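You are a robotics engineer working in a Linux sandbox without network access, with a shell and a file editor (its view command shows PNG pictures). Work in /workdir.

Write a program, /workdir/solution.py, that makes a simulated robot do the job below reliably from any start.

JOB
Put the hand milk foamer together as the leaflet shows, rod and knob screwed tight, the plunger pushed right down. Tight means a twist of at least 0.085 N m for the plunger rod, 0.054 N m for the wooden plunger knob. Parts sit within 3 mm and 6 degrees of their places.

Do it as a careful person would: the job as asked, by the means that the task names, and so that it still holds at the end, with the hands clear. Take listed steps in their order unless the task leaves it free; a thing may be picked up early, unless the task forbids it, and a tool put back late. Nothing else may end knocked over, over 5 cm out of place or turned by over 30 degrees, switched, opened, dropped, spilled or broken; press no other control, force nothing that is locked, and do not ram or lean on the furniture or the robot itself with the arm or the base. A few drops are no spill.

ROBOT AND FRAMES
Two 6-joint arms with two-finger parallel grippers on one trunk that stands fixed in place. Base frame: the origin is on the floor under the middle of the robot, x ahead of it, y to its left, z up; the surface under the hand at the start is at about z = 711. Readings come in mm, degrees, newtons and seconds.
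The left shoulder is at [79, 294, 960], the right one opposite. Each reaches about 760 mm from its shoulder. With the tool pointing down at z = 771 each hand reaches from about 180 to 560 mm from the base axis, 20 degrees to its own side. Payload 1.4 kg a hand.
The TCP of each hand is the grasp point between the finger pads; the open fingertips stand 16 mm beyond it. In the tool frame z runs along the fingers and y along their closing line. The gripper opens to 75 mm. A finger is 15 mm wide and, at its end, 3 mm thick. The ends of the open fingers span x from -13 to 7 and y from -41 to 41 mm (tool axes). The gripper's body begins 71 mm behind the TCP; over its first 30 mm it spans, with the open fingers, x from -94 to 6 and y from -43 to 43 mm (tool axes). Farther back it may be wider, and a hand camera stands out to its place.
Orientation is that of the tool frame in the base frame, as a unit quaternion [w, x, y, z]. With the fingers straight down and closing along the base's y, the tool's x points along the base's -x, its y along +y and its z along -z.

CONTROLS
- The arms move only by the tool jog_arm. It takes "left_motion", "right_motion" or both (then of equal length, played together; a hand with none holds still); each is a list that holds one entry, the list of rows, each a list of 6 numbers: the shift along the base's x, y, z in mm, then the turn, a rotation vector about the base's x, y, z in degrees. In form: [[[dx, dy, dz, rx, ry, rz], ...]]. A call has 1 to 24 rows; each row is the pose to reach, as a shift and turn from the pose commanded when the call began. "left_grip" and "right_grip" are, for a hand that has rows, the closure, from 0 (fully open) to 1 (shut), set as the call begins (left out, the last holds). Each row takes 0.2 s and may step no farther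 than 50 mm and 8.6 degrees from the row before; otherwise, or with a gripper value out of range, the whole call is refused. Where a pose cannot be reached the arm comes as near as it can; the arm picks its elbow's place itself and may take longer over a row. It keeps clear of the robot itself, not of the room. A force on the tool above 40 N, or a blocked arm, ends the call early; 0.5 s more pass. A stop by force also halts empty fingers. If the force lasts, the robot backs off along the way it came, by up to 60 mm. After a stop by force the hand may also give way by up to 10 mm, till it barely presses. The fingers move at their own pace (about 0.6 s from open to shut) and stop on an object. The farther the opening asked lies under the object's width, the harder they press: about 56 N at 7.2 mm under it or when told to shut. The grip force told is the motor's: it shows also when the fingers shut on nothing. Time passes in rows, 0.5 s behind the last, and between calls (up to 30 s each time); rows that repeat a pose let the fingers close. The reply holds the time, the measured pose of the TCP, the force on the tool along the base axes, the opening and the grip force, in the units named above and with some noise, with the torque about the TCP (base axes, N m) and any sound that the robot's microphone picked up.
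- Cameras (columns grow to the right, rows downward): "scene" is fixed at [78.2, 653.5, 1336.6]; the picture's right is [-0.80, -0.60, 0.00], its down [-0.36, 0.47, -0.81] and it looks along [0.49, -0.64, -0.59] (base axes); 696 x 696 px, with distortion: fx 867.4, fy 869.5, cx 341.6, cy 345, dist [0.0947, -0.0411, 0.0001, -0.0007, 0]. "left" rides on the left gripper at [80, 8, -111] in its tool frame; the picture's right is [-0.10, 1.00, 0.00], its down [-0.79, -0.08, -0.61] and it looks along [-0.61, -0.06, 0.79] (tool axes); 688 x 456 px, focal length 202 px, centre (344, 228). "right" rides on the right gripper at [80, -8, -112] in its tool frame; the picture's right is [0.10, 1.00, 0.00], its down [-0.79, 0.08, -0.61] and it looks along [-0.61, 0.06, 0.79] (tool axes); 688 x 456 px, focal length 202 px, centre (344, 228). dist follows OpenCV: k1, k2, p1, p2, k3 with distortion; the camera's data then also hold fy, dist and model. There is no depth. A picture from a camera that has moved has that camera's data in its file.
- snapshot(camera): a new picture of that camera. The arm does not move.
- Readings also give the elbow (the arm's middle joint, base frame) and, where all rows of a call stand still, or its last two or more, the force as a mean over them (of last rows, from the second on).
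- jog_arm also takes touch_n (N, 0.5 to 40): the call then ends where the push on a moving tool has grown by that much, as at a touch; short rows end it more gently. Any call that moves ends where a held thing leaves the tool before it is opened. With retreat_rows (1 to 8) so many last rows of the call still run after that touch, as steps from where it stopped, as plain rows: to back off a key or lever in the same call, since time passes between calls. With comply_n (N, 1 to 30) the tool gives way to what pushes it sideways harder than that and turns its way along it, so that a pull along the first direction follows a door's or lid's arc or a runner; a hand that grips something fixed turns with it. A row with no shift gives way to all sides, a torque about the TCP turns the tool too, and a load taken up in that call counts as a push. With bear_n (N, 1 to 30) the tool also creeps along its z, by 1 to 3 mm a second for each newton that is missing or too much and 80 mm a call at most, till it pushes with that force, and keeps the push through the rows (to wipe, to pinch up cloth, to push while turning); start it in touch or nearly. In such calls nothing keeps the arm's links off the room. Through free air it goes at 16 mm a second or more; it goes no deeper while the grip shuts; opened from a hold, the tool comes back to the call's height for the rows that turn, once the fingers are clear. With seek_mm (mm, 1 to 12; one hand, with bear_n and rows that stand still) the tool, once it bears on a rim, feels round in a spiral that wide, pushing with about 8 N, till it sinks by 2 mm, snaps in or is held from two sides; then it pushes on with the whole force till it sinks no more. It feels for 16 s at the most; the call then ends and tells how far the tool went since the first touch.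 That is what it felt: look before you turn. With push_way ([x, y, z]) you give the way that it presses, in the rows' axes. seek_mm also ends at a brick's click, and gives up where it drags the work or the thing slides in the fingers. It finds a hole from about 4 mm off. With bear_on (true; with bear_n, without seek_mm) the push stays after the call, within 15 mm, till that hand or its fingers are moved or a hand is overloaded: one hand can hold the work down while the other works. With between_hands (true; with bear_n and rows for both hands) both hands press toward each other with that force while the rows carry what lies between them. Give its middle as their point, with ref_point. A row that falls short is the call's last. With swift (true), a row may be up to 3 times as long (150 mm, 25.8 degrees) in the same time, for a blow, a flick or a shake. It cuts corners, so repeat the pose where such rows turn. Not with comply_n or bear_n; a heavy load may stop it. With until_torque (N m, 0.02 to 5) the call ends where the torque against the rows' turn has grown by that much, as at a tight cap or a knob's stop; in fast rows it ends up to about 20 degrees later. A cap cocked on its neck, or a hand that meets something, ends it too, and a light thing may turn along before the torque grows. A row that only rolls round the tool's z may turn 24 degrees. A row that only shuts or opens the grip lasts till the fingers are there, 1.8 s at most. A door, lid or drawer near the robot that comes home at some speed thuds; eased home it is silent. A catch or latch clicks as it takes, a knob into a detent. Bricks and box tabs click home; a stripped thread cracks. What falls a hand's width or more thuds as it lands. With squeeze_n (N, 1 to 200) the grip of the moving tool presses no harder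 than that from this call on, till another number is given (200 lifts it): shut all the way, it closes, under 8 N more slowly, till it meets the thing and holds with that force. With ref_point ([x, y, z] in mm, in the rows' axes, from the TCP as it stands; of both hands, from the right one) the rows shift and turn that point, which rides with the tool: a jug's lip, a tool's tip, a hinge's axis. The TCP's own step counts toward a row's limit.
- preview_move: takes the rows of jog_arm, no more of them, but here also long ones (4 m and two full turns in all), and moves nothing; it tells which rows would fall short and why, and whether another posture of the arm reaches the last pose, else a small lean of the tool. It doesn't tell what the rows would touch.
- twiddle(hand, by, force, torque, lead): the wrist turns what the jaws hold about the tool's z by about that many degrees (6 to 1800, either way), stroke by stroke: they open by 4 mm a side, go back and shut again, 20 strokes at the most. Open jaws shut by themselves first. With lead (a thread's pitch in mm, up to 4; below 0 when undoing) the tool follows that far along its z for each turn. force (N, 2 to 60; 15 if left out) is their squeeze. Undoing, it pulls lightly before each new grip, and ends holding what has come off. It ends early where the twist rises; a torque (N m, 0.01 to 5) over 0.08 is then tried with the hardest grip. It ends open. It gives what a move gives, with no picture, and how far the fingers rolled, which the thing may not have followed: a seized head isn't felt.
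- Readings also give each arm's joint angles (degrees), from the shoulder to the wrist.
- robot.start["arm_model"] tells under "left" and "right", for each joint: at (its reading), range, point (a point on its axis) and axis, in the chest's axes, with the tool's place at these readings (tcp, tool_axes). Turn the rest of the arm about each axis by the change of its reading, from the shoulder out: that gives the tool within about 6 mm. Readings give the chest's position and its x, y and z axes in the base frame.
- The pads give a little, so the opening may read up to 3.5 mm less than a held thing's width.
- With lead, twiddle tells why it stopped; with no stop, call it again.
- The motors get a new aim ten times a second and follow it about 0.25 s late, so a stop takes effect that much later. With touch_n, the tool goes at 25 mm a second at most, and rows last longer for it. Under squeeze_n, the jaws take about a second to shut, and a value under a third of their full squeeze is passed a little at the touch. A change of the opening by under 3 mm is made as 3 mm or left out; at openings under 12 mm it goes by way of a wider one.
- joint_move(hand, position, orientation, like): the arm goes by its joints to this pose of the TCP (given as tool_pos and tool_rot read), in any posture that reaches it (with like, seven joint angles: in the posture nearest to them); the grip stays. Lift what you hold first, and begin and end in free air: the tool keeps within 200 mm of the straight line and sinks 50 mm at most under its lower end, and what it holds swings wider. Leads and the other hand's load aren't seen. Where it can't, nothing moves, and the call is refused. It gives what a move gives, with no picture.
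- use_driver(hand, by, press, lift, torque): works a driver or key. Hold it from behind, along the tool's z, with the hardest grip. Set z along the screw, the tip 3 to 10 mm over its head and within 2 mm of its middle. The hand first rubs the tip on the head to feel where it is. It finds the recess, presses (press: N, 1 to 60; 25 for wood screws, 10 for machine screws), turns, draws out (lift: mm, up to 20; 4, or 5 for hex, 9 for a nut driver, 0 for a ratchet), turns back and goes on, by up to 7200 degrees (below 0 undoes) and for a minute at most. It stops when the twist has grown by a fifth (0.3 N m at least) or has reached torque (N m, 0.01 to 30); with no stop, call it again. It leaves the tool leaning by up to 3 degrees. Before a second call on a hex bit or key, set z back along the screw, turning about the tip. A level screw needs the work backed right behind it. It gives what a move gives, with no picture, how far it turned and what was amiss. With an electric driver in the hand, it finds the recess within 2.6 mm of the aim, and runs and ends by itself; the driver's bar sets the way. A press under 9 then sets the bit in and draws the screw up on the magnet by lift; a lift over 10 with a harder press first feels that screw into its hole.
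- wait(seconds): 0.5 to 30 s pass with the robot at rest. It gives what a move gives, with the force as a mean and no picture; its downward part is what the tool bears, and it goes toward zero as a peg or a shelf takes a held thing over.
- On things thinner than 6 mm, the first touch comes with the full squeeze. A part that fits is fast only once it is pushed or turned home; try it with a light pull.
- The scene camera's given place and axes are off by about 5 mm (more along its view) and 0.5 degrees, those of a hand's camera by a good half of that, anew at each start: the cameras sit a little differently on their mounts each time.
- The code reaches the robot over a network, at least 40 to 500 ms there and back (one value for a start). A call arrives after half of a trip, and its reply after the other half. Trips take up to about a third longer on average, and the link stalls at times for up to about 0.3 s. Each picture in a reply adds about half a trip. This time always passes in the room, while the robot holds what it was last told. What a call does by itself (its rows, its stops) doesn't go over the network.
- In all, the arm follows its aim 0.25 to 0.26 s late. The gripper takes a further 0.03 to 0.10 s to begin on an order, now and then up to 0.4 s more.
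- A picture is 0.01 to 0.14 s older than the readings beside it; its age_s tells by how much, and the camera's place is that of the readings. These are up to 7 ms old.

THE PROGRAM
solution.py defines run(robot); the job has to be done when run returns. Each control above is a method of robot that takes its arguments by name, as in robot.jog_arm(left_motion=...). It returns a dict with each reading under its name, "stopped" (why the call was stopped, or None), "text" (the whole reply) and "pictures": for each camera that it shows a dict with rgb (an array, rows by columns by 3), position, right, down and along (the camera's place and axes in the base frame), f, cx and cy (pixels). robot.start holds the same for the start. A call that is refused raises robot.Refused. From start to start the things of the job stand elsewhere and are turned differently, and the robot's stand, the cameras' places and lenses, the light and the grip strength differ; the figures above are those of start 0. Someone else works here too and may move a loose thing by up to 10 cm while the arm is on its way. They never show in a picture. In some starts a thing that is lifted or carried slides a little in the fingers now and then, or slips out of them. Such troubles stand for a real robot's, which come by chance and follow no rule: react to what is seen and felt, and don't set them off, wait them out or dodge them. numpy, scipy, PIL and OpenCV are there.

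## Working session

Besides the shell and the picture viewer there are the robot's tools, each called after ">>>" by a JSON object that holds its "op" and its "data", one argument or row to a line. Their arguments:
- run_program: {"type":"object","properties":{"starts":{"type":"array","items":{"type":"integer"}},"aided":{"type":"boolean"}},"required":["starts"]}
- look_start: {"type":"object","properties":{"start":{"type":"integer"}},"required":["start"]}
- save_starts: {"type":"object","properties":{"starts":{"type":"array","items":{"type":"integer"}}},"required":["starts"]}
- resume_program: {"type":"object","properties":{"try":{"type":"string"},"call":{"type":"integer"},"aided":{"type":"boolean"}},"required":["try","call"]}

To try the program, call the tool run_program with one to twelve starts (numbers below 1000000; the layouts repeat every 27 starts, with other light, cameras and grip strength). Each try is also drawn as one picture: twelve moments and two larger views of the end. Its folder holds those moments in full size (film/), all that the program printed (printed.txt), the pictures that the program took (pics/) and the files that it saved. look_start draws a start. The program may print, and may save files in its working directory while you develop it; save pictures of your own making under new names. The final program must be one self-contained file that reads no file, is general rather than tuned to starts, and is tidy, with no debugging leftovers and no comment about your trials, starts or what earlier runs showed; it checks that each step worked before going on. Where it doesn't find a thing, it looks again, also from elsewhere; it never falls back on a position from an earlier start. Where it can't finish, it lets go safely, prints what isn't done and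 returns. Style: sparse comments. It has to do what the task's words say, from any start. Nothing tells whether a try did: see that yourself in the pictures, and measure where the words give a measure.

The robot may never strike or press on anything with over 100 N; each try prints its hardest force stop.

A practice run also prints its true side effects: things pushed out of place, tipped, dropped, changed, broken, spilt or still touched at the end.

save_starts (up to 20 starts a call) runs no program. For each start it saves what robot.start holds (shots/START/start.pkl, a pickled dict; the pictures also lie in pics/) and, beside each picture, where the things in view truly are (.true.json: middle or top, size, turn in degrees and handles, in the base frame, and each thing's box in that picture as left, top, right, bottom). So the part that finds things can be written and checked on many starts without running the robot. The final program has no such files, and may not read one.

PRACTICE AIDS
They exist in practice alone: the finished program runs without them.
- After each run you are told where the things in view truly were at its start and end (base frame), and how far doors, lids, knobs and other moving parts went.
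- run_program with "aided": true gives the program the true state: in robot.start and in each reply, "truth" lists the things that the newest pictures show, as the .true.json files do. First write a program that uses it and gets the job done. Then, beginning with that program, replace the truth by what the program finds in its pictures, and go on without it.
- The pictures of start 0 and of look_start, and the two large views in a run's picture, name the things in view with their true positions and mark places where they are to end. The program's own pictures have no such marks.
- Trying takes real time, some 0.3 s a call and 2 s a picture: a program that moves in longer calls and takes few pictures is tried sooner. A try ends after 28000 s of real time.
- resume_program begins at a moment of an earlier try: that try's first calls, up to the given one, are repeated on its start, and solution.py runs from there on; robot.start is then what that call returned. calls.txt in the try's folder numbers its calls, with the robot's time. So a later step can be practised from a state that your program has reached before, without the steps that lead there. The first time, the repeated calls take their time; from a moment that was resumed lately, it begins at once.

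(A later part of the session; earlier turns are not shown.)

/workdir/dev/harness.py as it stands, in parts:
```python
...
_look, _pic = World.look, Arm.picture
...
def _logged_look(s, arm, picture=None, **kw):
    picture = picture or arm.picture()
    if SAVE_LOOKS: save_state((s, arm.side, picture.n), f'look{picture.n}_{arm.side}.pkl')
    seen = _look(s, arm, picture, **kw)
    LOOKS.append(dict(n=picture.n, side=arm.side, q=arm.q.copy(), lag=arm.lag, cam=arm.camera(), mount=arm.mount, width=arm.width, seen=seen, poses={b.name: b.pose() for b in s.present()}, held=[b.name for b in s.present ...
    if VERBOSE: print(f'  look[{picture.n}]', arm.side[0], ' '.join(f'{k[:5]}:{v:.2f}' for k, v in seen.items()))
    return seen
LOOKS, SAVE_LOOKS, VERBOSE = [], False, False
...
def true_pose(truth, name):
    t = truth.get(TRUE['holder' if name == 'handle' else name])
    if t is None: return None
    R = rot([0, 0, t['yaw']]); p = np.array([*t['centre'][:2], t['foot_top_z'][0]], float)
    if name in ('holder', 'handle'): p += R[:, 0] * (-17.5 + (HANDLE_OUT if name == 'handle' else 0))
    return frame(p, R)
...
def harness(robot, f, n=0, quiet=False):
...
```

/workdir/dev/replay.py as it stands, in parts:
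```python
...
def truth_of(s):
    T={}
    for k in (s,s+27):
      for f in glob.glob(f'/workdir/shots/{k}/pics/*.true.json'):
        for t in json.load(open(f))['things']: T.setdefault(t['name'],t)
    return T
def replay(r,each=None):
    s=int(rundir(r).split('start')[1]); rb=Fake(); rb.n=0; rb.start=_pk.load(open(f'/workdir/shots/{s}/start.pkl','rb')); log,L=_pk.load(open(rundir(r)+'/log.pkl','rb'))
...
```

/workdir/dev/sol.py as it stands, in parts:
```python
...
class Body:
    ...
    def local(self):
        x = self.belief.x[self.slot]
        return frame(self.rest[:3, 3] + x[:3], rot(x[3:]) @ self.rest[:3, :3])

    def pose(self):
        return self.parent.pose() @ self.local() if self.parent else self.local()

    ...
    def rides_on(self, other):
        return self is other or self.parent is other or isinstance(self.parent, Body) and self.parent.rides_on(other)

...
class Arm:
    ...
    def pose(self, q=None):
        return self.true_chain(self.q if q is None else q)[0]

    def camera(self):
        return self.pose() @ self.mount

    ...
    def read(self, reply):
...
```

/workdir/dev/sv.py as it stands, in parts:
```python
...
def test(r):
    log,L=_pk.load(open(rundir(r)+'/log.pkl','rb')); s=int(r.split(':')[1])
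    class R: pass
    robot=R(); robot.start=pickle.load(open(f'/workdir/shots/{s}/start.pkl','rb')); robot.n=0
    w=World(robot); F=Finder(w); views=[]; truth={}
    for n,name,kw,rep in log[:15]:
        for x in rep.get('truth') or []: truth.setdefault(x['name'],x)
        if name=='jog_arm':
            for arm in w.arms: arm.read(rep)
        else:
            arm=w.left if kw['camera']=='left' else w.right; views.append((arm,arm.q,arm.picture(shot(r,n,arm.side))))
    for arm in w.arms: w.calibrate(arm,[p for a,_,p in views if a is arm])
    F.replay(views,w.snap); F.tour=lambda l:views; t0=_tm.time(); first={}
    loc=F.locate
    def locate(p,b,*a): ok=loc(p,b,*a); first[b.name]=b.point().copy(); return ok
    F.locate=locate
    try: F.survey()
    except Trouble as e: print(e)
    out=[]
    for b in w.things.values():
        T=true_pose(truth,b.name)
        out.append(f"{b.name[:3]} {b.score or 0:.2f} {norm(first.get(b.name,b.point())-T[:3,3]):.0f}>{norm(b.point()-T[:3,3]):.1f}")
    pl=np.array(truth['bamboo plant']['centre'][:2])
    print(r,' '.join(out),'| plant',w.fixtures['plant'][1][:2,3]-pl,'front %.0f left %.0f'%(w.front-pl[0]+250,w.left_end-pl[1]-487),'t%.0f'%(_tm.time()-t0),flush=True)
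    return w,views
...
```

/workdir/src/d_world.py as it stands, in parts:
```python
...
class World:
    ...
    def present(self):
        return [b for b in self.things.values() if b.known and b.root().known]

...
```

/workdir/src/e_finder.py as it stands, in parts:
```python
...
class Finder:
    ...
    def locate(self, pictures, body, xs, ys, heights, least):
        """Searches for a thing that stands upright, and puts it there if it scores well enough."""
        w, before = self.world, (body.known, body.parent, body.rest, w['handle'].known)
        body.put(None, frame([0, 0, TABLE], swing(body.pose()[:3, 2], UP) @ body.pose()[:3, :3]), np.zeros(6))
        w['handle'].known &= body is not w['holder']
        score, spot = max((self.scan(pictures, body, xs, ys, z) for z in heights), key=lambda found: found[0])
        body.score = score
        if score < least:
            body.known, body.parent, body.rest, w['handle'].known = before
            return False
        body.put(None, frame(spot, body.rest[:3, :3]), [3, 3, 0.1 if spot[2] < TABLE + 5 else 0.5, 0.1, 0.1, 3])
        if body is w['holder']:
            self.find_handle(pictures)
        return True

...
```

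```bash
cd /workdir; cat src/f_handling.py; cat src/g_job.py
```

```text
# ---------------------------------------------------------------- picking up, fitting and putting down

# Where a thing is gripped: the part, the height of the fingers' lowest corner on it, and its width there.
HOLDS = {
    'holder': (('holder', 12, 67.5), ('handle', 62, 16.6)),
    'beaker': (('beaker', 85, 60),),
    'plate': (('plate', 1.2, 52),),
    'black disc': (('black disc', -5, 52),),
    'spacer': (('spacer', 1.2, 17.8),),
    'red disc': (('red disc', -5, 52),),
    'rod': (('rod', 100, 6.2),),
    'lid': (('lid', 15.5, 22),),
    'knob': (('knob', 5, 26.7),),
}
Way = collections.namedtuple('Way', 'merit arm pitch part low width pose')
Sweep = collections.namedtuple('Sweep', 'angle arm part low width grip')


def hold(low, pitch):
    """The tool's pose on an upright thing, with the fingers' lowest corner at the height low."""
    across = pitch / 7.5 - 1
    drop = max((edge - across) * np.sin(pitch * RAD) for edge in (6.5, -5.9))
    return frame((low + drop) * UP, attitude(0, pitch)) @ inverse(frame([across, 0, 16]))


def opened(width, by=22):
    return min(FULL_WIDTH, width + by)


class Hands:
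    def __init__(self, world, finder):
        self.world, self.finder = world, finder
        self.way = None

    def group(self, body):
        return [b for b in self.world.present() if b.rides_on(body)]

    def ways(self, body):
        """All ways to grip a thing where it stands, best first."""
        w, found = self.world, []
        for name, low, width in HOLDS['rod' if w['rod'].rides_on(body) else body.name]:
            part = w[name]
            low = max(low, TABLE + 1.2 - part.point()[2])
            for arm, pitch in itertools.product(w.arms, (0, 15, 30, 45)):
                for merit, T in w.stances(arm, part.point(), hold(low, pitch), (0, 45), width=opened(width),
                                          between=self.group(part) if name == 'plate' else [part]):
                    if name != 'holder' or abs(T[:3, 1] @ unit(w['handle'].point() - part.point())) < 0.7:
                        found.append(Way(merit - pitch / 8, arm, pitch, part, low, width, T))
        return sorted(found, key=lambda way: -way.merit)

    def choose(self, body, goal, rises, ignore):
        """The best way to grip a thing that is to go to the point goal."""
        rated = {}
        for way in self.ways(body):
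            if (way.arm, way.pitch, way.part) not in rated:
                there = self.world.stances(way.arm, goal, shifted(way.pose, -body.point()), rises,
                                           width=opened(way.width, 16), ignore=ignore + self.group(body))
                rated[way.arm, way.pitch, way.part] = way._replace(merit=way.merit + (there[0][0] if there else -30))
        if not rated:
            raise Trouble(f'no hand can get at the {body.name}')
        return max(rated.values(), key=lambda way: way.merit)

    def take(self, body, way):
        w, arm, part = self.world, way.arm, way.part
        grip = shifted(way.pose, -part.point())
        w.make_room(arm)
        w.travel(arm, shifted(way.pose, 45 * UP), width=opened(way.width))
        for rise in (16, 0):
            self.finder.confirm(arm, part)
            if norm(part.point() + grip[:3, 3] - way.pose[:3, 3]) > 12:
                raise Moved(body.name)
            arm.slide(shifted(grip, part.point() + rise * UP), 10 if rise else 6)
        for _ in range(4):
            self.finder.confirm(arm, part)
            miss = part.point() + grip[:3, 3] - arm.pose()[:3, 3]
            if norm(miss * [1, 1, 1.4]) < 1.7:
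                break
            arm.inch(arm.pose()[:3, 3], miss)
        arm.grip(0, squeeze_n=45 if part.name == 'rod' else 30)
        if not -4.5 < arm.width - way.width < 2.5:
            self.open_and_rise(arm, opened(way.width))
            body.loosen([5, 5, 0, 0, 0, 0])
            raise Trouble(f'the fingers missed the {body.name}')
        self.way = way
        body.hand_to(arm)
        self.loosen_in_hand(body, 1.0)
        arm.slide(shifted(arm.pose(), 24 * UP), 6)
        if w['stand'].known and norm(w['stand'].point() - body.point()) < 40:
            w['stand'].loosen([3, 3, 0, 0, 0, 0])
        self.check_grip(body)

    def loosen_in_hand(self, body, amount):
        pivot = carry(inverse(body.pose()), self.way.part.point(self.way.low + 6))
        body.loosen(amount * np.array([1.5, 1.5, 1.5, 1.5, 2, 1]), pivot)

    def check_grip(self, body):
        """Looks how the thing lies in the fingers, or finds that it has gone."""
        arm = self.way.arm
        for amount in (0, 2, 4):
            self.loosen_in_hand(body, amount)
            seen = self.world.look(arm)
            if arm.width < self.way.width - 4.5:
                break
            if max(seen.get(b.name, 0) for b in self.group(body)) > FOUND:
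                return seen
        else:
            return seen
        self.way = None
        body.hand_to(None)
        self.finder.forget(body)
        raise Trouble(f'the {body.name} slipped out of the fingers')

    def upright(self, body):
        """The tool's pose, relative to the foot of what it holds, that stands that thing upright."""
        return shifted(turned(self.way.arm.pose(), swing(body.pose()[:3, 2], UP), body.point()), -body.point())

    def bring(self, body, goal, rises, ignore):
        """Carries the held thing to the highest of the rises over goal; False if that is out of reach."""
        arm = self.way.arm
        stances = self.world.stances(arm, goal, self.upright(body), rises, ignore=ignore, width=opened(self.way.width, 16))
        if stances:
            self.world.travel(arm, shifted(stances[0][1], rises[-1] * UP))
            self.loosen_in_hand(body, 0.5)
            self.check_grip(body)
        return bool(stances)

    def open_and_rise(self, arm, width, rise=45):
        arm.grip(width, squeeze_n=200)
        arm.slide(self.world.raised(arm, arm.pose(), arm.pose()[2, 3] + rise))

    def let_go(self):
        way, self.way = self.way, None
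        self.open_and_rise(way.arm, opened(way.width, 16))

    def set_down(self, body, spots):
        """Stands the held thing on the first of these spots that is in reach."""
        arm = self.way.arm
        if not any(self.bring(body, spot, (0, 22), []) for spot in spots):
            raise Trouble(f'there is no room to put the {body.name} down')
        arm.slide(shifted(self.upright(body), [*body.point()[:2], TABLE + 4]), 5)
        self.check_grip(body)
        arm.inch(body.point(), (TABLE - 1 - body.point()[2]) * UP, learn=False)
        body.settle(TABLE, 1.5)
        self.let_go()
        self.finder.confirm(arm, body)

    def over(self, body, target, height):
        """The tool's pose that holds a thing on the target's axis at that height."""
        T = turned(self.way.arm.pose(), swing(body.pose()[:3, 2], target.pose()[:3, 2]), body.point())
        return shifted(T, target.point(height) - body.point())

    def hover(self, body, target, height, aside, within):
        arm = self.way.arm
        for _ in range(8):
            miss = target.point(height) + aside - body.point()
            lean = rotvec(swing(body.pose()[:3, 2], target.pose()[:3, 2]))
            if norm(miss[:2]) < within and abs(miss[2]) < 1 and norm(lean) < 1.5:
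                return
            if norm(miss) > 5 or norm(lean) > 2.5:
                arm.slide(shifted(self.over(body, target, height + 1), aside), 4)
                self.check_grip(body)
            else:
                arm.inch(body.point(), miss, lean)

    def watch(self, body, target, dragged=1.0):
        """Looks at a held thing that has touched its target. Gives the height of its foot on the target."""
        target.root().loosen([dragged, dragged, 0, 0, 0, 0])
        self.loosen_in_hand(body, 0.15)
        self.check_grip(body)
        return carry(inverse(target.pose()), body.point())[2]

    def enter(self, body, target, mouth, play, sink):
        """Lowers the held thing onto the target's mouth, at one point after another, till it sinks in."""
        arm = self.way.arm
        for k in range(14):
            aside = 0.55 * play * np.sqrt(k) * np.array([np.cos(2.4 * k), np.sin(2.4 * k), 0])
            self.hover(body, target, mouth + 2, aside, 0.45 * play)
            self.check_grip(body)
            self.hover(body, target, mouth + 2, aside, 0.45 * play)
            arm.inch(body.point(), (target.point(mouth - 4) - body.point()) * UP, learn=False)
            depth = mouth - self.watch(body, target)
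            if 0.3 < depth < sink or depth < sink and arm.force[2] < 1:
                arm.inch(body.point(), -4 * UP, learn=False)
                depth = mouth - self.watch(body, target)
            if depth > sink:
                return
            arm.inch(body.point(), 4 * UP, learn=False)
            self.watch(body, target, 0.5)
        raise Trouble(f'the {body.name} does not go on the {target.name}')

    def lower(self, body, target, height):
        """Slides the held thing along the target's axis down to that height."""
        arm = self.way.arm
        now = carry(inverse(target.pose()), body.point())[2]
        for _ in range(4 + int((now - height) / 30)):
            if now < height + 1.5:
                return
            arm.slide(self.over(body, target, max(height, now - 35)), 4)
            now = self.watch(body, target, 1.5)
        raise Trouble(f'the {body.name} sticks on the {target.name}')

    def arc(self, arm, about, angle, start, step):
        count = int(abs(angle) / step) + 1
        path = [arm.solve(turned(start, rot(UP * angle * k / count), about)) for k in range(1, count + 1)]
        return list(itertools.takewhile(lambda q: q is not None, path))

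    def sweep(self, part, low, width, pitches):
        """The widest clear sweep of a hand round a part that it grips at the height low, or None."""
        w, best = self.world, None
        for arm, pitch in itertools.product(w.arms, pitches):
            ahead = np.arctan2(*(part.point() - arm.shoulder)[1::-1]) / RAD
            grips = [frame(R=rot([0, 0, ahead + yaw])) @ hold(low, pitch) for yaw in range(-105, 106, 10)]
            poses = [shifted(grip, part.point()) for grip in grips]
            outward, angle = unit((part.point() - arm.shoulder) * [1, 1, 0]), -10
            for grip, T, gap in zip(grips, poses, w.clearance(arm, poses, opened(width), between=[part])):
                fine = gap > 10 and all(arm.solve(shifted(T, d), 1) is not None for d in (8 * outward, -6 * UP))
                angle = angle + 10 if fine else -10
                above = [shifted(T, h * UP) for h in np.linspace(10, part.shape.height - low + 25, 5)]
                if (angle > (best.angle if best else 20) and arm.solve(above[-1], 1) is not None
                        and w.clearance(arm, above, opened(width), between=[part]).min() > 7):
                    best = Sweep(angle, arm, part, low, width, grip)
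        return best

    def go_round(self, sweep):
        self.world.make_room(sweep.arm)
        self.world.travel(sweep.arm, shifted(sweep.grip, sweep.part.point() + 18 * UP), width=opened(sweep.width))
        self.finder.confirm(sweep.arm, sweep.part)

    def stroke(self, sweep, press, angle):
        """Turns a part clockwise while pressing it down, and swings back open. Gives the twist that it met."""
        arm, part, angle = sweep.arm, sweep.part, min(angle, sweep.angle)
        arm.slide(shifted(sweep.grip, part.point()), 6)
        arm.grip(0, squeeze_n=200)
        if not -4.5 < arm.width - sweep.width < 2.5:
            self.open_and_rise(arm, opened(sweep.width))
            raise Trouble(f'the fingers missed the {part.name}')
        start, swift, twists = arm.pose(), angle > 100, []
        axis = carry(start, carry(inverse(start), part.point(sweep.low + 8)) * [1, 0, 1])
        path = self.arc(arm, axis, -angle, start, 11 if swift else 4)
        arm.lean(0, press)
        for piece in np.array_split(path, 1 if swift else 3) if len(path) > 2 else ():
            arm.follow(piece, turn=13, press=press, rest=False, swift=swift)
            twists.append(arm.torque[2])
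        arm.lean(press, 0)
        arm.grip(opened(sweep.width))
        back = rotvec(start[:3, :3] @ arm.pose()[:3, :3].T)[2] % 360
        if twists and back < 300:
            arm.follow(self.arc(arm, axis, back, arm.pose(), 14) or [arm.q], turn=16, swift=True)
        part.root().loosen([2.5, 2.5, 0, 0, 0, 0])
        part.loosen([0, 0, 0.7, 0, 0, 0])
        self.finder.confirm(arm, part)
        if not twists:
            raise Trouble(f'the {part.name} is out of reach')
        return np.mean(twists[-2:])


# ---------------------------------------------------------------- the job

# What goes on what: the target, the heights of its mouth and of the seat, the play, and how far a part sinks once in.
FITS = {
    'beaker': ('holder', 40, 5, 1.6, 3.0),
    'black disc': ('plate', 37, 8.7, 1.0, 1.8),
    'spacer': ('plate', 37, 13.7, 1.0, 1.8),
    'red disc': ('plate', 37, 23.7, 1.0, 1.8),
    'rod': ('plate', 37, 35, 1.0, 0.7),
    'plate': ('beaker', 115, 5, 1.6, 3.0),
    'lid': ('rod', 133, 73.3, 1.0, 1.8),
    'knob': ('rod', 133, 130, 1.0, 1.3),
}
REACH = {0: 440, 15: 490, 30: 550, 45: 610}


class Job:
    def __init__(self, robot, finder):
        self.world = World(robot)
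        self.finder = finder(self.world)
        self.hands = Hands(self.world, self.finder)
        self.to_turn, self.knob_press = {'rod': 2340, 'knob': 2200}, 18

    def free_spots(self, body):
        """Places on the table where a thing fits, its present one first, and the gap that each leaves round it."""
        w, radius = self.world, body.shape.radius
        xs = np.arange(w.front + max(radius, 20) + 10, 560, 12)
        spots = box_points(xs, np.arange(w.left_end - max(radius, 20) - 12, -340, -12), [TABLE])
        spots = np.vstack([[*body.point()[:2], TABLE], spots])
        solids = [(b.shape, b.pose()) for b in w.present() if not b.rides_on(body)] + list(w.fixtures.values())
        gap = np.min([shape.distance(carry(inverse(T), spots + h * UP)) for shape, T in solids for h in (5, 25, 60)], 0)
        return spots, gap - radius

    @staticmethod
    def best_spots(spots, merit):
        chosen = []
        for i in np.argsort(-merit):
            if merit[i] > -np.inf and len(chosen) < 12 and all(norm(spots[i] - other) > 25 for other in chosen):
                chosen.append(spots[i])
        return chosen

    def shoulder_distances(self, spots):
        return np.array([norm((spots - arm.shoulder)[:, :2], axis=1) for arm in self.world.arms])

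    def work_spots(self, body, height, guests, later):
        """Where to build on a thing: under a hand that can turn there, within reach of the guests that go on it, and
        not in the way to these or to the things taken later."""
        w = self.world
        spots, gap = self.free_spots(body)
        far = self.shoulder_distances(spots)
        near = far.min(0)
        merit = np.minimum(gap, 45) / 3 - np.maximum(near - 400, 0) / 6 - np.maximum(330 - near, 0) / 6
        merit[0] += 12
        merit[(gap < 10) | (near > 470)] = -np.inf
        for shape, T in w.fixtures.values():
            room = np.min([shape.distance(carry(inverse(T), spots + h * UP)) for h in (200, 330)], 0)
            merit -= np.maximum(130 - room, 0) / 2
        if body is not w['holder']:
            merit -= np.maximum(150 - norm(spots - w['holder'].point(), axis=1), 0) / 6
            merit -= 14 * (self.shoulder_distances(w['holder'].point()[None])[far.argmin(0), 0] > 610)
        keep = np.flatnonzero(merit > -np.inf)
        hand = np.vstack([PALM_SKIN[::2], *both_fingers(FINGER_SKIN[::3], 60)])
        for name in guests + later:
            best = np.full(len(keep), -25.0)
            for way in self.hands.ways(w[name])[:60] if w[name].known else ():
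                X = carry(way.pose, hand)
                room = np.maximum(norm(X[:, None, :2] - spots[keep, :2], axis=2) - body.shape.radius,
                                  X[:, 2:] - TABLE - height).min(0)
                stretch = np.clip(far[w.arms.index(way.arm), keep] - REACH[way.pitch] + 60, 0, 60) * (name in guests)
                best = np.maximum(best, way.merit - 1.2 * np.maximum(25 - room, 0) - stretch / 4)
            merit[keep] += best
        return self.best_spots(spots, merit)

    def relay_spots(self, body):
        spots, gap = self.free_spots(body)
        merit = np.minimum(gap, 50) - self.shoulder_distances(spots).max(0) / 2
        return self.best_spots(spots, np.where(gap > 15, merit, -np.inf))

    def station(self, name, height, guests, later):
        """Puts a thing where it can be built on."""
        body, hands = self.world[name], self.hands
        self.finder.find(body)
        spots = self.work_spots(body, height, guests, later)
        if not spots:
            raise Trouble(f'there is no room to build on the {name}')
        if not hands.way:
            if norm(spots[0] - body.point()) < 5:
                return
            hands.take(body, hands.choose(body, spots[0], (0, 22), []))
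        hands.set_down(body, spots + self.relay_spots(body))
        if self.shoulder_distances(body.point()[None]).min() > 475:
            raise Trouble(f'the {name} is still too far away')

    def fetch(self, body, goal, rises, ignore):
        """Brings a thing over goal, by way of the table where no one grip will do."""
        hands = self.hands
        for _ in range(3):
            if not hands.way:
                self.finder.find(body)
                hands.take(body, hands.choose(body, goal, rises, ignore))
            if hands.bring(body, goal, rises, ignore):
                return
            hands.set_down(body, self.relay_spots(body))
        raise Trouble(f'the {body.name} cannot be brought to its place')

    def fit(self, name):
        w, hands = self.world, self.hands
        body, (target, mouth, seat, play, sink) = w[name], FITS[name]
        target = w[target]
        if body.parent is target:
            return
        mates = [b for b in hands.group(target.root()) if b.name != 'handle']
        self.fetch(body, target.point(mouth), (seat - mouth, 18), mates)
        arm = hands.way.arm
        self.finder.confirm(arm, target)
        hands.enter(body, target, mouth, play, sink)
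        if mouth - seat > 5:
            hands.lower(body, target, seat + 2.5)
        body.put(target, frame(seat * UP), [0.4 * play, 0.4 * play, 0.6, 0.2, 0.2, 1])
        hands.let_go()
        target.root().loosen([1, 1, 0, 0, 0, 0])
        self.finder.confirm(arm, body)

    def run_down(self, name, low, width):
        """Spins a part down its thread, and leaves the hand round it."""
        sweep = self.hands.sweep(self.world[name], low, width, (0, 15))
        if sweep is None:
            raise Trouble(f'there is no room to turn the {name}')
        self.hands.go_round(sweep)
        while self.to_turn[name] > 0:
            angle = max(self.to_turn[name], 110)
            self.hands.stroke(sweep, 7, angle)
            self.to_turn[name] -= min(angle, sweep.angle)
        return sweep

    def tighten(self, sweep, press, twist):
        """Turns a part, pressed down, till what it is screwed to slips on its base; that slip limits the twist."""
        met = 0
        for _ in range(6):
            met += self.hands.stroke(sweep, press, 70) > twist
            if met == 2:
                return
        self.to_turn[sweep.part.name] = 720
        raise Trouble(f'the {sweep.part.name} is not tight')

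    def screw_rod(self):
        shaft = self.run_down('rod', 84, 6.2)
        foot = self.hands.sweep(shaft.part, 14, 14, (-20,))
        if foot:
            self.hands.go_round(foot)
            self.tighten(foot, 28, 0.125)
        else:
            self.tighten(shaft, 18, 0.08)
            self.knob_press = 24

    def screw_knob(self):
        self.tighten(self.run_down('knob', 5, 26.7), self.knob_press, 0.085)

    def leave(self):
        for arm in self.world.arms:
            self.world.park(arm)

    def attempt(self, step, *args):
        for _ in range(7):
            try:
                return step(*args)
            except (Trouble, self.world.robot.Refused) as error:
                trouble = error
                print('Trying again:', trouble)
        raise Trouble(str(trouble))

    def steps(self):
        stack = ['black disc', 'spacer', 'red disc', 'rod']
        return [
            ('finding the parts', self.finder.survey),
            ('setting out the holder', self.station, 'holder', 120, ['beaker', 'lid', 'knob'], ['plate'] + stack),
            ('the beaker in the holder', self.fit, 'beaker'),
            ('setting out the foot plate', self.station, 'plate', 40, stack, []),
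            *((f'the {name} on the stud', self.fit, name) for name in stack),
            ('screwing the rod tight', self.screw_rod),
            ('the plunger in the beaker', self.fit, 'plate'),
            ('the lid over the rod', self.fit, 'lid'),
            ('the knob on the rod', self.fit, 'knob'),
            ('screwing the knob tight', self.screw_knob),
            ('taking the hands away', self.leave),
        ]
```

```bash
cd /workdir; cat dev/harness.py dev/trace.py dev/xa.py dev/lv.py dev/build.py dev/cond.py dev/fake.py dev/fakeall.sh
```

```text
# ================= dev harness
import pickle as _pk, time as _tm, sys as _sys, os as _os, json as _js, traceback as _tb
np.set_printoptions(precision=2, suppress=True, linewidth=200)
class Tap:
    def __init__(s, robot, n=0):
        s._r = robot; s.start = robot.start; s.Refused = robot.Refused; s.n = n; s.log = []; s.truth = {}; s.note(robot.start); s.t = 0
    def note(s, r):
        t = r.get('truth') or []
        if isinstance(t, dict): t = t.get('things') or [x for v in t.values() for x in (v['things'] if isinstance(v, dict) else v)]
        for x in t: s.truth[x['name']] = x
    def __getattr__(s, name):
        f = getattr(s._r, name)
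        def call(**kw):
            s.n += 1
            r = f(**kw); s.note(r); s.t = r.get('time', s.t)
            s.log.append((s.n, name, kw, {k: v for k, v in r.items() if k != 'pictures'}))
            if r.get('stopped'): print(f'  [{s.n}] STOP', r['stopped'])
            extra = [l for l in r.get('text', '').split('\n') if not l.startswith(('left_', 'right_', 'time', 'chest', 'left joints', 'right joints'))]
            if name != 'snapshot' and extra: print(f'  [{s.n}]', ' | '.join(extra)[:400])
            return r
        return call
class _Pk(_pk.Pickler):
    def persistent_id(s, o):
        if isinstance(o, Tap): return 'robot'
        if isinstance(o, Picture): return 'none'
        if isinstance(o, type) and globals().get(o.__name__) is o: return 'class ' + o.__name__
        for k, v in SHAPES.items():
            if o is v: return 'shape ' + k
def save_state(o, name):
    with open(name, 'wb') as f: _Pk(f).dump(o)
def load_state(name, robot):
    class U(_pk.Unpickler):
        def persistent_load(s, k): return robot if k == 'robot' else None if k == 'none' else globals()[k[6:]] if k.startswith('class') else SHAPES[k[6:]]
    return U(open(name, 'rb')).load()
def checkpoint(w, tag=''):
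    save_state(w, f'cp{w.robot.n}.pkl'); print(f'== checkpoint {w.robot.n} {tag} t={w.robot.t}')
_look, _pic = World.look, Arm.picture
def _picture(s, shot=None):
    p = _pic(s, shot); p.n = s.robot.n if shot is None else 0; p.q = s.q.copy(); return p
def _logged_look(s, arm, picture=None, **kw):
    picture = picture or arm.picture()
    if SAVE_LOOKS: save_state((s, arm.side, picture.n), f'look{picture.n}_{arm.side}.pkl')
    seen = _look(s, arm, picture, **kw)
    LOOKS.append(dict(n=picture.n, side=arm.side, q=arm.q.copy(), lag=arm.lag, cam=arm.camera(), mount=arm.mount, width=arm.width, seen=seen, poses={b.name: b.pose() for b in s.present()}, held=[b.name for b in s.present() if b.rides_on(arm)]))
    if VERBOSE: print(f'  look[{picture.n}]', arm.side[0], ' '.join(f'{k[:5]}:{v:.2f}' for k, v in seen.items()))
    return seen
LOOKS, SAVE_LOOKS, VERBOSE = [], False, False
World.look, Arm.picture = _logged_look, _picture
TRUE = {'holder': 'copper beaker holder', 'beaker': 'foamer beaker', 'plate': 'plunger foot plate', 'black disc': 'black mesh disc', 'red disc': 'red mesh disc', 'spacer': 'blue spacer', 'rod': 'plunger rod', 'stand': 'rod stand', 'lid': 'copper foamer lid', 'knob': 'wooden plunger knob'}
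def true_pose(truth, name):
    t = truth.get(TRUE['holder' if name == 'handle' else name])
    if t is None: return None
    R = rot([0, 0, t['yaw']]); p = np.array([*t['centre'][:2], t['foot_top_z'][0]], float)
    if name in ('holder', 'handle'): p += R[:, 0] * (-17.5 + (HANDLE_OUT if name == 'handle' else 0))
    return frame(p, R)
def init_from_truth(w, truth):
    for name in TRUE:
        T = true_pose(truth, name)
        if T is not None: w[name].put(None, T, [.6, .6, .1 if T[2, 3] < 712 else .5, .1, .1, 2])
    w['handle'].put(w['holder'], frame([HANDLE_OUT, 0, 0]), [1, .1, 1, 0, 0, 0])
    init_fixtures(w, truth)
def init_fixtures(w, truth):
    t = truth.get('disc rest') or dict(centre=(np.array(truth['black mesh disc']['centre']) + truth['red mesh disc']['centre']) / 2, yaw=truth['red mesh disc']['yaw']); w.fixtures['rest'] = Block([-75, -25, 0], [75, 25, 12]), frame([*t['centre'][:2], TABLE], rot([0, 0, t['yaw']]))
    if 'bamboo plant' in truth:
        t = truth['bamboo plant']; w.fixtures['plant'] = Lathe((0, 0), (56, 0), (56, 90), (30, 90), (30, 250), (75, 250), (75, 380), (100, 380), (100, 620), (0, 620)), frame([*t['centre'][:2], TABLE])
        x, y = t['centre'][:2]; w.fixtures['leaflet'] = Block([0, -210, 0], [30, 210, 300]), frame([x + 28, y + 275, TABLE], rot([0, 20, 0]))
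class TrueFinder:
    def __init__(s, w): s.world = w
    def survey(s):
        w = s.world
        a = w.right; a.follow([a.joints(frame([290, -380, 960], attitude(0, 10)))])
        for arm in w.arms:
            pics = [arm.picture(w.robot.start['pictures'][arm.side])]; g = arm.sign
            for p, yaw, pit in (([400, 230 * g, 960], -15 * g, 25), ([380, 170 * g, 960], -45 * g, 10), ([380, 300 * g, 960], 20 * g, 30)):
                arm.follow([arm.joints(frame(p, attitude(yaw, pit)))]); pics.append(arm.picture())
            w.calibrate(arm, pics)
            if g > 0: init_from_truth(w, w.robot.truth)
            for p in pics[1:]: arm.moved_to(p.q); w.look(arm, p)
            arm.follow([arm.joints(frame([290, 380 * g, 960], attitude(0, 10)))])
        t = w.robot.truth['bamboo plant']['centre']; init_fixtures(w, w.robot.truth); w.front, w.left_end = t[0] - 260, t[1] + 497
    def forget(s, b): b.known = False
    def find(s, b):
        if not b.known:
            w = s.world; w.left.picture(); t = w.robot.truth[TRUE[b.name]]; print('  find', t); b.put(None, true_pose(w.robot.truth, b.name), [2, 2, .1, .1, .1, 2])
    def confirm(s, arm, b):
        w = s.world; root = b.root()
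        for k in range(2):
            seen = w.look(arm)
            if max(seen.get(x.name, 0) for x in w.present() if x.rides_on(root)) > FOUND: return
            T = true_pose(w.robot.truth, root.name); d = norm(T[:3, 3] - root.point()); print('  refind', b.name, T[:3, 3], 'by', round(d, 1), seen)
            if d > 8: root.put(None, T, [2, 2, .1, .1, .1, 2]); raise Moved(b.name)
            root.loosen([3, 3, 0, 0, 0, 0])
def tr(w, *names):
    return ' | '.join(f"{n} {w.robot.truth[TRUE[n]]['centre'][:2]} y{w.robot.truth[TRUE[n]]['yaw']:.0f} z{w.robot.truth[TRUE[n]]['foot_top_z']} t{w.robot.truth[TRUE[n]].get('tilt')}" for n in names)
def harness(robot, f, n=0, quiet=False):
    tap = Tap(robot, n); t0 = _tm.time(); out = _sys.stdout
    if quiet: _sys.stdout = open('trace.txt', 'w', buffering=1)
    try: f(tap)
    except Exception: print(_tb.format_exc())
    _pk.dump((tap.log, LOOKS), open('log.pkl', 'wb')); _sys.stdout = out
    if quiet: print(open('trace.txt').read().strip().split('\n')[-1][:150])
    print('real', round(_tm.time() - t0), 'sim', tap.t, 'calls', tap.n)
def _wrap(cls, name, after):
    f = getattr(cls, name)
    def g(s, *a, **k):
        r = f(s, *a, **k); after(s, r, *a, **k); return r
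    setattr(cls, name, g)
def _t(w, n):
    t = w.robot.truth.get(TRUE.get(n))
    return '' if t is None else f"true {t['centre'][:2]} z{t['foot_top_z']} t{t.get('tilt')} y{t['yaw']:.0f}"
def _p(s, *a): print(f'[{s.world.robot.n}|{s.world.robot.t:.0f}]', *a)
_wrap(Hands, 'take', lambda s, r, b, way: _p(s, 'took', b.name, way.part.name, way.arm.side, way.pitch, 'w', way.arm.width, 'local', b.local()[:3, 3], 'tilt %.1f' % tilt(b.pose()), 'm %.2f' % b.match))
_wrap(Hands, 'bring', lambda s, r, b, *a: r and _p(s, 'brought', b.name, b.point(), 'local', b.local()[:3, 3], 'tilt %.1f' % tilt(b.pose()), 'w', s.way.arm.width, _t(s.world, b.name)))
_wrap(Hands, 'set_down', lambda s, r, b, *a: _p(s, 'down', b.name, b.point(), _t(s.world, b.name)))
_wrap(Hands, 'watch', lambda s, r, b, t, *a: _p(s, '   watch', b.name, carry(inverse(t.pose()), b.point()), 'F', s.way.arm.force, 'm %.2f %.2f' % (b.match, t.match), _t(s.world, b.name), '|', _t(s.world, t.name)))
_wrap(Job, 'fit', lambda s, r, n: (_p(s, 'fitted', n, s.world[n].local()[:3, 3], 'm %.2f' % s.world[n].match, _t(s.world, n))))
_wrap(Hands, 'sweep', lambda s, r, b, *a: _p(s, 'sweep', b.name, r and (r[0], r[1].side, '%.0f' % (180 - tilt(r.grip)))))
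def _rel(w, n):
    t = w.robot.truth; o = {'rod': 'plate', 'knob': 'rod'}[n]
    return (t[TRUE[n]]['yaw'] - t[TRUE[o]]['yaw']) % 360
_wrap(Hands, 'stroke', lambda s, r, sw, F, a: _p(s, '   stroke', sw.part.name, F, min(a, sw.angle), 'twist %.2f z %.1f m %.2f' % (r, sw.part.local()[2, 3], sw.part.match), 'rel', _rel(s.world, sw.part.name), _t(s.world, sw.part.name)))
def job_of(w, finder):
    j = Job.__new__(Job); j.world = w; j.finder = finder(w); j.hands = Hands(w, j.finder); return j
def cp(j, tag=''):
    save_state(j, f'cp{j.world.robot.n}.pkl'); print(f'== cp {j.world.robot.n} {tag} t={j.world.robot.t}')
def exp(robot, j=None, first=0):
    j = j or Job(robot, FINDER)
    for i, (label, step, *args) in list(enumerate(j.steps()))[first:]:
        j.step = i; cp(j, f'{i} {label}')
        try: j.attempt(step, *args)
        except Trouble as e: print('FAILED', label, e); return
    print('ALL DONE')
FINDER = TrueFinder
def run(robot): harness(robot, exp, quiet=True)
"""lv.py run:start n,n,.. [zoom] [focus thing] [nodots]: overlays from the LOOKS log"""
import sys
exec(open('/workdir/dev/off.py').read().split("\nif __na"+"me__")[0])
class FB:
    def __init__(s,n,T): s.name,s.shape,s.T=n,SHAPES[n],T
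    def pose(s): return s.T
class FW:
    edges_of=World.edges_of
    def __init__(s,l): s.b=[FB(n,T) for n,T in l['poses'].items()]; s.l=l
    def present(s): return s.b
    def camera(s): return s.l['cam']
def lk(r): return _pk.load(open(rundir(r)+'/log.pkl','rb'))[1]
def view(r,n,k=1,focus=None,dots=True,L=None,h=230):
    L=L or lk(r); l=min(L,key=lambda l:abs(l['n']-n)); p=Picture(shot(r,l['n'],l['side'])); p.mask_hand(l['mount'],l['width']); w=FW(l)
    c=np.array([344,200.]) if not focus else p.project(carry(inverse(l['cam']),carry(l['poses'][focus],[0,0,SHAPES[focus].height/2])))
    h=int(h/k); box=None if k==1 else (int(c[0])-h,int(c[1])-h,int(c[0])+h,int(c[1])+h)
    return overlay(w,w,p,box,k,dots=dots)[::-1,::-1],f"{r} {l['n']} "+' '.join(f'{a[:3]}{v:.1f}' for a,v in l['seen'].items() if a in (l['held']+[focus]))
if __name__=='__main__':
    ims=[];lab=[]
    for a in sys.argv[1:]:
        r,n,k,f,*d=a.split(','); i,t=view(r,int(n),float(k),f or None,not d); ims.append(i); lab.append(t)
    sheet(ims,lab,3 if ims[0].shape[1]<600 else 2)
"""build.py [exp file | final]: solution.py = src/*.py (+ dev harness + experiment)"""
import glob,sys,ast
src=''.join(open(f).read() for f in sorted(glob.glob('/workdir/src/*.py')))
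open('/workdir/dev/sol.py','w').write(src)
if len(sys.argv)>1:
    out=src.rstrip()+'\n' if sys.argv[1]=='final' else src+''.join(open(f).read() for f in ['/workdir/dev/harness.py','/workdir/dev/trace.py']+sys.argv[1:])
    ast.parse(out); open('/workdir/solution.py','w').write(out)
import re,sys,glob
def cond(f,only=None):
    for l in open(f):
        m=re.match(r'\[(\d+)\|\d+\]\s+watch (.+?) \[(.*?)\] F \[(.*?)\] m (\S+) (\S+) true \[(.*?)\] z\[(.*?)\] t(\S+) y\S+ \| true \[(.*?)\] z\[(.*?)\] t(\S+)',l)
        if m:
            n,name,b,F,m1,m2,p,z,t,p2,z2,t2=m.groups(); f_=lambda s:[float(x) for x in s.replace(',',' ').split()]
            if only and name not in only: continue
            p,p2,z,z2=f_(p),f_(p2),f_(z),f_(z2)
            print(f' {n} {name[:3]} b({f_(b)[0]:.1f},{f_(b)[1]:.1f},{f_(b)[2]:.1f}) t({p[0]-p2[0]:.0f},{p[1]-p2[1]:.0f},{z[0]-z2[0]:.0f}) tl{t},{t2} at({p2[0]:.0f},{p2[1]:.0f},{z2[0]:.0f}) F{f_(F)[2]:.0f} m{m1[1:]},{m2[1:]}')
        elif 'took' in l: print(re.sub(r'local.*tilt','tilt',l.strip()))
        elif 'stroke' in l: print(re.sub(r'true.*z\[','z[',l.strip())[:90]) if not only or 'stroke' in only else None
        elif l.startswith(('Try','FAIL','ALL','  refind','  [','Trace')) or 'fitted' in l: print(l.strip()[:110])
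if __name__=='__main__':
    for s in sys.argv[2].split(','):
        print('#### start',s); cond(f'/workdir/runs/{int(sys.argv[1]):03d}_start{s}/trace.txt',sys.argv[3].split(',') if len(sys.argv)>3 else None)
"""offline planning test with an ideal robot: python3 dev/fake.py 0,1,2 [v]"""
import sys,pickle,json,glob,time,os,subprocess
os.chdir('/workdir'); src=''.join(open(f).read() for f in sorted(glob.glob('src/*.py')))+open('dev/harness.py').read()
exec(compile(src,'sol','exec'))
V=len(sys.argv)>2
def truth_of(s):
    t={}
    for k in (s+27,s):
        for f in glob.glob(f'shots/{k}/pics/*.true.json'):
            j=json.load(open(f)); j=j['things'] if isinstance(j,dict) else j
            for x in j: t[x['name']]=x
    return t
class R:
    def __init__(s,n): s.start=pickle.load(open(f'shots/{n}/start.pkl','rb')); s.truth=truth_of(n); s.n=0; s.t=0
def follow(s,way,*a,**k):
    if 'width' in k: s.width=k['width']
    s.q=way[-1]; return dict(stopped=None)
def inch(s,at,shift,turn=(0,0,0),**k):
    q=s.solve(shifted(s.pose(),shift))
    if q is None: raise Trouble('inch')
    s.q=q
def grip(s,width,**k):
    if width>0: s.width=width; return
    w=JOB.world; p=carry(s.pose(),[0,0,12]); b=min(w.present(),key=lambda b:(b.shape.distance(carry(inverse(b.pose()),p[None]))[0]+30*(b.name!='plate' and b.parent is w['plate'] and b.name!='rod')))
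    s.width={'rod':6.2 if p[2]-b.point()[2]>40 else 14}.get(b.name) or {x[0]:x[2] for v in HOLDS.values() for x in v}[b.name]
Arm.follow,Arm.inch,Arm.grip,Arm.lean=follow,inch,grip,lambda *a,**k:0
World.look=lambda s,arm,*a,**k:{b.name:1. for b in s.present()}
class F(TrueFinder):
    def survey(s):
        w=s.world; t=w.robot.truth
        if 'bamboo plant' not in t: t['bamboo plant']=dict(centre=PLANT[N%27])
        init_from_truth(w,t)
        for a in w.arms: w.park(a); a.torque=np.array([0,0,.2])
        t=t['bamboo plant']['centre']; w.front,w.left_end=t[0]-260,t[1]+497
PLANT={20:(630,-187),25:(680,-137),26:(680,-187)}
_take,_down,_sweep,_bring=Hands.take,Hands.set_down,Hands.sweep,Hands.bring
def take(s,b,way): OUT.append(f'{b.name[:3]}{"H" if way.part.name=="handle" else ""}:{way.arm.side[0].upper()}{way.pitch}/{way.merit:.0f}'); _take(s,b,way)
def down(s,b,spots): _down(s,b,spots); OUT.append('>(%d,%d)'%tuple(b.point()[:2]))
def sweep(s,*a): r=_sweep(s,*a); OUT.append(f'~{r[1].side[0]}{r[0]}p{180-tilt(r.grip):.0f}' if r else '~NONE'); return r
Hands.take,Hands.set_down,Hands.sweep=take,down,sweep
for N in (range(27) if sys.argv[1]=='all' else eval('['+sys.argv[1]+']')):
    OUT=[]; t0=time.time(); JOB=Job(R(N),F)
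    try:
        for label,f,*a in JOB.steps(): f(*a)
        for a in JOB.world.arms: JOB.world.park(a)
    except Trouble as e:
        OUT.append(f'FAIL {label}: {e}')
        if V:
            print(_tb.format_exc()[-400:]); DBG=True
            try: f(*a)
            except Trouble: pass
            DBG=False
    print(N,' '.join(OUT),f'[{time.time()-t0:.0f}s]',flush=True)
cd /workdir; (python3 dev/fake.py 0,1,2,3,4,5,6,7,8,9,10,11,12,13 > /tmp/f1.txt 2>&1 &  python3 dev/fake.py 14,15,16,17,18,19,20,21,22,23,24,25,26 > /tmp/f2.txt 2>&1; wait); cat /tmp/f1.txt /tmp/f2.txt
```

```bash
cd /workdir; cat dev/off.py; python3 - <<'E'
import re
p='src/e_finder.py'; s=open(p).read()
s=s.replace("""        w, before = self.world, (body.known, body.parent, body.rest, w['handle'].known)
""","""        w = self.world
        before = body.known, body.parent, body.local(), w['handle'].known
""")
open(p,'w').write(s)
E
python3 dev/build.py; timeout 500 python3 dev/sv.py 30 0,1
```

```text
"""offline helpers: load a saved look, rerun it, draw overlays"""
import glob,json,sys,os
from PIL import Image
os.system('python3 /workdir/dev/build.py')
exec(open('/workdir/dev/sol.py').read()+open('/workdir/dev/harness.py').read())
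SAVE_LOOKS=False
def rundir(r): return glob.glob('/workdir/runs/%03d_start%s'%(int(str(r).split(':')[0]),(str(r).split(':')+['*'])[1]))[0]
def shot(r,n,side):
    files=sorted(glob.glob(f'{rundir(r)}/pics/*_{side}.png'),key=lambda f:int(os.path.basename(f).split('_')[0]))
    ns=[e[0] for e in _pk.load(open(rundir(r)+'/log.pkl','rb'))[0] if e[1]=='snapshot' and e[2]['camera']==side]
    f=(files[0] if n==0 else files[len(files)-len(ns)+ns.index(n)])[:-4]; d=json.load(open(f+'.json')); d={k:np.array(v) if isinstance(v,list) else v for k,v in d.items()}
    d['rgb']=np.array(Image.open(f+'.png').convert('RGB')); return d
def looks(r): return sorted((int(os.path.basename(f)[4:].split('_')[0]),f[:-4].split('_')[-1]) for f in glob.glob(rundir(r)+'/look*.pkl'))
def state(r,n,side=None):
    f=glob.glob(f'{rundir(r)}/look{n}_{side or "*"}.pkl')[0]; w,side,n=load_state(f,None)
    arm=w.left if side=='left' else w.right; p=Picture(shot(r,n,side)); p.mask_hand(arm.mount,arm.width); p.n=n
    return w,arm,p
def overlay(w,arm,p,box=None,k=1,mask=False,dots=True,gain=1):
    x0,y0,x1,y1=box or (0,0,688,456)
    im=np.clip(p.tone*gain,0,255).astype(np.uint8)
    if mask: im=im.copy(); im[p.free==0,2]=160
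    M=np.array([[k,0,-k*x0+(k-1)/2],[0,k,-k*y0+(k-1)/2]],float)
    im=cv2.warpAffine(im,M,(int(k*(x1-x0)),int(k*(y1-y0))),flags=cv2.INTER_CUBIC)
    oth=[(b,b.pose()) for b in w.present()]; cam=arm.camera()
    if dots:
      for b,T in oth:
        rows,_=w.edges_of(b,T,cam,p,oth)
        for u in p.project(rows[:,:3]): cv2.circle(im,tuple(int(v) for v in (M@[*u,1])*16),int(16*(.6 if k<2 else 1)),(0,255,0),-1,cv2.LINE_AA,4)
    return im
def sheet(ims,labels,cols,name='/workdir/view/a.png'):
    ims=[cv2.putText(np.ascontiguousarray(a.copy()),str(l),(5,18),0,0.6,(255,255,0),2) for a,l in zip(ims,labels)]
    H=max(a.shape[0] for a in ims);W=max(a.shape[1] for a in ims)
    ims=[np.pad(a,((0,H-a.shape[0]),(0,W-a.shape[1]),(0,0))) for a in ims]
    while len(ims)%cols: ims.append(ims[0]*0)
    Image.fromarray(np.vstack([np.hstack(ims[i:i+cols]) for i in range(0,len(ims),cols)])).save(name)
if __name__=='__main__':
    # off.py run n,n,n [zoom] [nodots]
    r=sys.argv[1]; k=float(sys.argv[3]) if len(sys.argv)>3 else 1; ims=[];L=[]
    for n in sys.argv[2].split(','):
        w,arm,p=state(r,int(n)); w.look(arm,p)
        h=int(220/k); box=None if k==1 else (344-h,200-h,344+h,200+h)
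        ims.append(overlay(w,arm,p,box,k,mask=k==1,dots=len(sys.argv)<5)[::-1,::-1]);L.append(n)
    sheet(ims,L,2 if k==1 else 3)Traceback (most recent call last):
  File "/workdir/dev/sv.py", line 30, in <module>
    for s in sys.argv[2].split(','): test(f'{sys.argv[1]}:{s}')
                                     ~~~~^^^^^^^^^^^^^^^^^^^^^^
  File "/workdir/dev/sv.py", line 20, in test
    try: F.survey()
         ~~~~~~~~^^
  File "<string>", line 1244, in survey
  File "<string>", line 1236, in search
  File "<string>", line 1129, in replay
  File "<string>", line 1754, in _logged_look
  File "<string>", line 975, in look
  File "<string>", line 887, in snap
  File "<string>", line 1750, in _picture
  File "<string>", line 716, in picture
AttributeError: 'R' object has no attribute 'snapshot'
```

```bash
cd /workdir; python3 - <<'E'
p='dev/harness.py'; s=open(p).read()
a=s.index("def _logged_look"); b=s.index("LOOKS, SAVE_LOOKS")
s=s[:a]+'''def _logged_look(s, arm, *restless, picture=None):
    picture = _look(s, arm, *restless, picture=picture)
    seen = {b.name: b.match for b in s.present() if b.match is not None}
    LOOKS.append(dict(n=picture.n, side=arm.side, q=arm.q.copy(), lag=arm.lag, cam=arm.camera(), mount=arm.mount, width=arm.width, seen=seen, poses={b.name: b.pose() for b in s.present()}, held=[b.name for b in s.present() if b.rides_on(arm)], score={b.name: b.score for b in restless}))
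    return picture
'''+s[b:]
open(p,'w').write(s)
E
timeout 500 python3 dev/sv.py 30 0,1
```

```text
30:0 hol 0.54 5>3.0 han 0.00 4>3.5 lid 0.50 2>3.7 sta 0.42 5>5.0 rod 0.00 5>5.0 red 0.41 2>3.7 bla 0.39 4>4.1 spa 0.38 4>3.5 kno 0.52 1>2.6 pla 0.41 6>2.4 bea 0.38 2>1.4 | plant [-20.  -3.] front 14 left -9 t17
30:1 hol 0.48 2>2.4 han 0.00 13>13.4 lid 0.51 1>2.7 sta 0.42 3>5.2 rod 0.00 5>5.2 red 0.34 5>4.8 bla 0.33 6>3.2 spa 0.37 2>2.6 kno 0.54 7>5.6 pla 0.43 4>1.9 bea 0.32 1>1.7 | plant [-25.  17.] front 40 left 3 t17
```

```bash
cd /workdir; (timeout 560 python3 dev/sv.py 30 2,3,4,6,7 > /tmp/a.txt 2>&1 & sleep 2; timeout 560 python3 dev/sv.py 30 9,11,13,17,21 > /tmp/b.txt 2>&1; wait); cat /tmp/a.txt /tmp/b.txt
```

```text
Traceback (most recent call last):
  File "/workdir/dev/sv.py", line 30, in <module>
    for s in sys.argv[2].split(','): test(f'{sys.argv[1]}:{s}')
                                     ~~~~^^^^^^^^^^^^^^^^^^^^^^
  File "/workdir/dev/sv.py", line 25, in test
    out.append(f"{b.name[:3]} {b.score or 0:.2f} {norm(first.get(b.name,b.point())-T[:3,3]):.0f}>{norm(b.point()-T[:3,3]):.1f}")
                                                                                   ~^^^^^^
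TypeError: 'NoneType' object is not subscriptable
30:9 hol 0.45 2>1.8 han 0.00 3>2.6 lid 0.44 1>1.1 sta 0.38 8>9.0 rod 0.00 9>9.1 red 0.40 10>9.7 bla 0.31 9>10.0 spa 0.35 1>2.3 kno 0.44 11>9.6 pla 0.36 3>3.2 bea 0.33 5>3.9 | plant [-15.  -3.] front 3 left -48 t16
30:11 hol 0.48 2>0.2 han 0.00 1>1.4 lid 0.50 0>2.1 sta 0.44 2>3.5 rod 0.00 4>3.6 red 0.36 3>3.8 bla 0.34 2>3.4 spa 0.39 2>1.8 kno 0.51 2>3.2 pla 0.35 4>2.9 bea 0.42 4>3.6 | plant [-10.  -3.] front 28 left -3 t17
30:13 hol 0.38 7>8.8 han 0.00 9>8.8 lid 0.41 8>3.1 sta 0.32 5>2.5 rod 0.00 2>2.3 red 0.40 6>1.6 bla 0.41 5>1.7 spa 0.25 5>2.1 kno 0.46 5>3.0 pla 0.35 7>2.3 bea 0.35 8>6.9 | plant [-15.   7.] front 3 left -23 t15
30:17 hol 0.47 3>3.2 han 0.00 3>3.2 lid 0.45 4>1.2 sta 0.38 3>1.4 rod 0.00 1>1.2 red 0.41 4>2.0 bla 0.38 3>1.8 spa 0.33 4>0.4 kno 0.43 5>2.4 pla 0.35 3>1.0 bea 0.41 5>2.9 | plant [-15.   7.] front 16 left -73 t15
Traceback (most recent call last):
  File "/workdir/dev/sv.py", line 30, in <module>
    for s in sys.argv[2].split(','): test(f'{sys.argv[1]}:{s}')
                                     ~~~~^^^^^^^^^^^^^^^^^^^^^^
  File "/workdir/dev/sv.py", line 25, in test
    out.append(f"{b.name[:3]} {b.score or 0:.2f} {norm(first.get(b.name,b.point())-T[:3,3]):.0f}>{norm(b.point()-T[:3,3]):.1f}")
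                                                                                   ~^^^^^^
TypeError: 'NoneType' object is not subscriptable
```

```bash
cd /workdir; python3 - <<'E'
p='dev/sv.py'; s=open(p).read()
s=s.replace("    for arm in w.arms: w.calibrate","""    for k in (s,s+27):
        for f in glob.glob(f'/workdir/shots/{k}/pics/*.true.json'):
            j=json.load(open(f))
            for x in (j['things'] if isinstance(j,dict) else j): truth.setdefault(x['name'],x)
    for arm in w.arms: w.calibrate""")
s=s.replace("        T=true_pose(truth,b.name)\n","        T=true_pose(truth,b.name)\n        if T is None: out.append(b.name+'?'); continue\n")
open(p,'w').write(s)
E
(timeout 560 python3 dev/sv.py 30 2,3,4 > /tmp/a.txt 2>&1 & sleep 2; timeout 560 python3 dev/sv.py 30 6,7,21 > /tmp/b.txt 2>&1; wait); cat /tmp/a.txt /tmp/b.txt
```

```text
30:2 hol 0.49 4>2.9 han 0.00 4>4.2 lid 0.48 2>4.7 stand? rod 0.00 3>3.2 red 0.43 4>3.2 bla 0.36 4>3.5 spa 0.41 4>2.9 kno 0.56 3>2.8 pla 0.42 4>4.8 bea 0.39 3>2.1 | plant [-25.  12.] front 19 left -27 t17
30:3 hol 0.50 1>0.6 han 0.00 2>1.7 lid 0.47 0>1.0 sta 0.40 1>0.6 rod 0.00 1>0.8 red 0.34 2>1.2 bla 0.36 1>1.0 spa 0.41 1>1.0 kno 0.50 7>1.5 pla 0.36 2>1.0 bea 0.39 0>1.0 | plant [-30.  17.] front 11 left -52 t17
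30:4 hol 0.49 6>5.5 han 0.00 6>5.5 lid 0.52 7>6.3 sta 0.40 7>6.2 rod 0.00 6>6.3 red 0.42 5>6.1 bla 0.40 5>6.4 spa 0.35 7>5.6 kno 0.54 5>6.2 pla 0.43 6>5.9 bea 0.41 7>7.0 | plant [-25.   7.] front 3 left -17 t17
30:6 hol 0.52 2>2.3 han 0.00 2>1.7 lid 0.46 2>4.3 sta 0.43 2>2.2 rod 0.00 2>2.2 red 0.31 0>0.4 bla 0.33 4>1.0 spa 0.38 1>0.8 kno 0.50 1>0.6 pla 0.48 3>2.9 bea 0.37 4>2.9 | plant [-5.  2.] front 20 left -2 t18
30:7 hol 0.46 6>2.1 han 0.00 2>1.9 lid 0.48 2>2.4 sta 0.38 6>5.7 rod 0.00 6>5.7 red 0.32 6>2.6 bla 0.31 1>1.6 spa 0.31 6>1.8 kno 0.53 8>3.0 pla 0.44 3>2.2 bea 0.32 3>2.6 | plant [-15.   7.] front 18 left -44 t18
30:21 hol 0.51 2>1.3 han 0.00 5>4.8 lid 0.45 4>0.5 stand? rod 0.00 2>2.0 red 0.41 2>2.0 bla 0.36 4>1.9 spa 0.40 4>1.6 kno 0.41 2>2.5 pla 0.30 3>1.7 bea 0.35 1>0.2 | plant [-20.  -3.] front 3 left -14 t16
```

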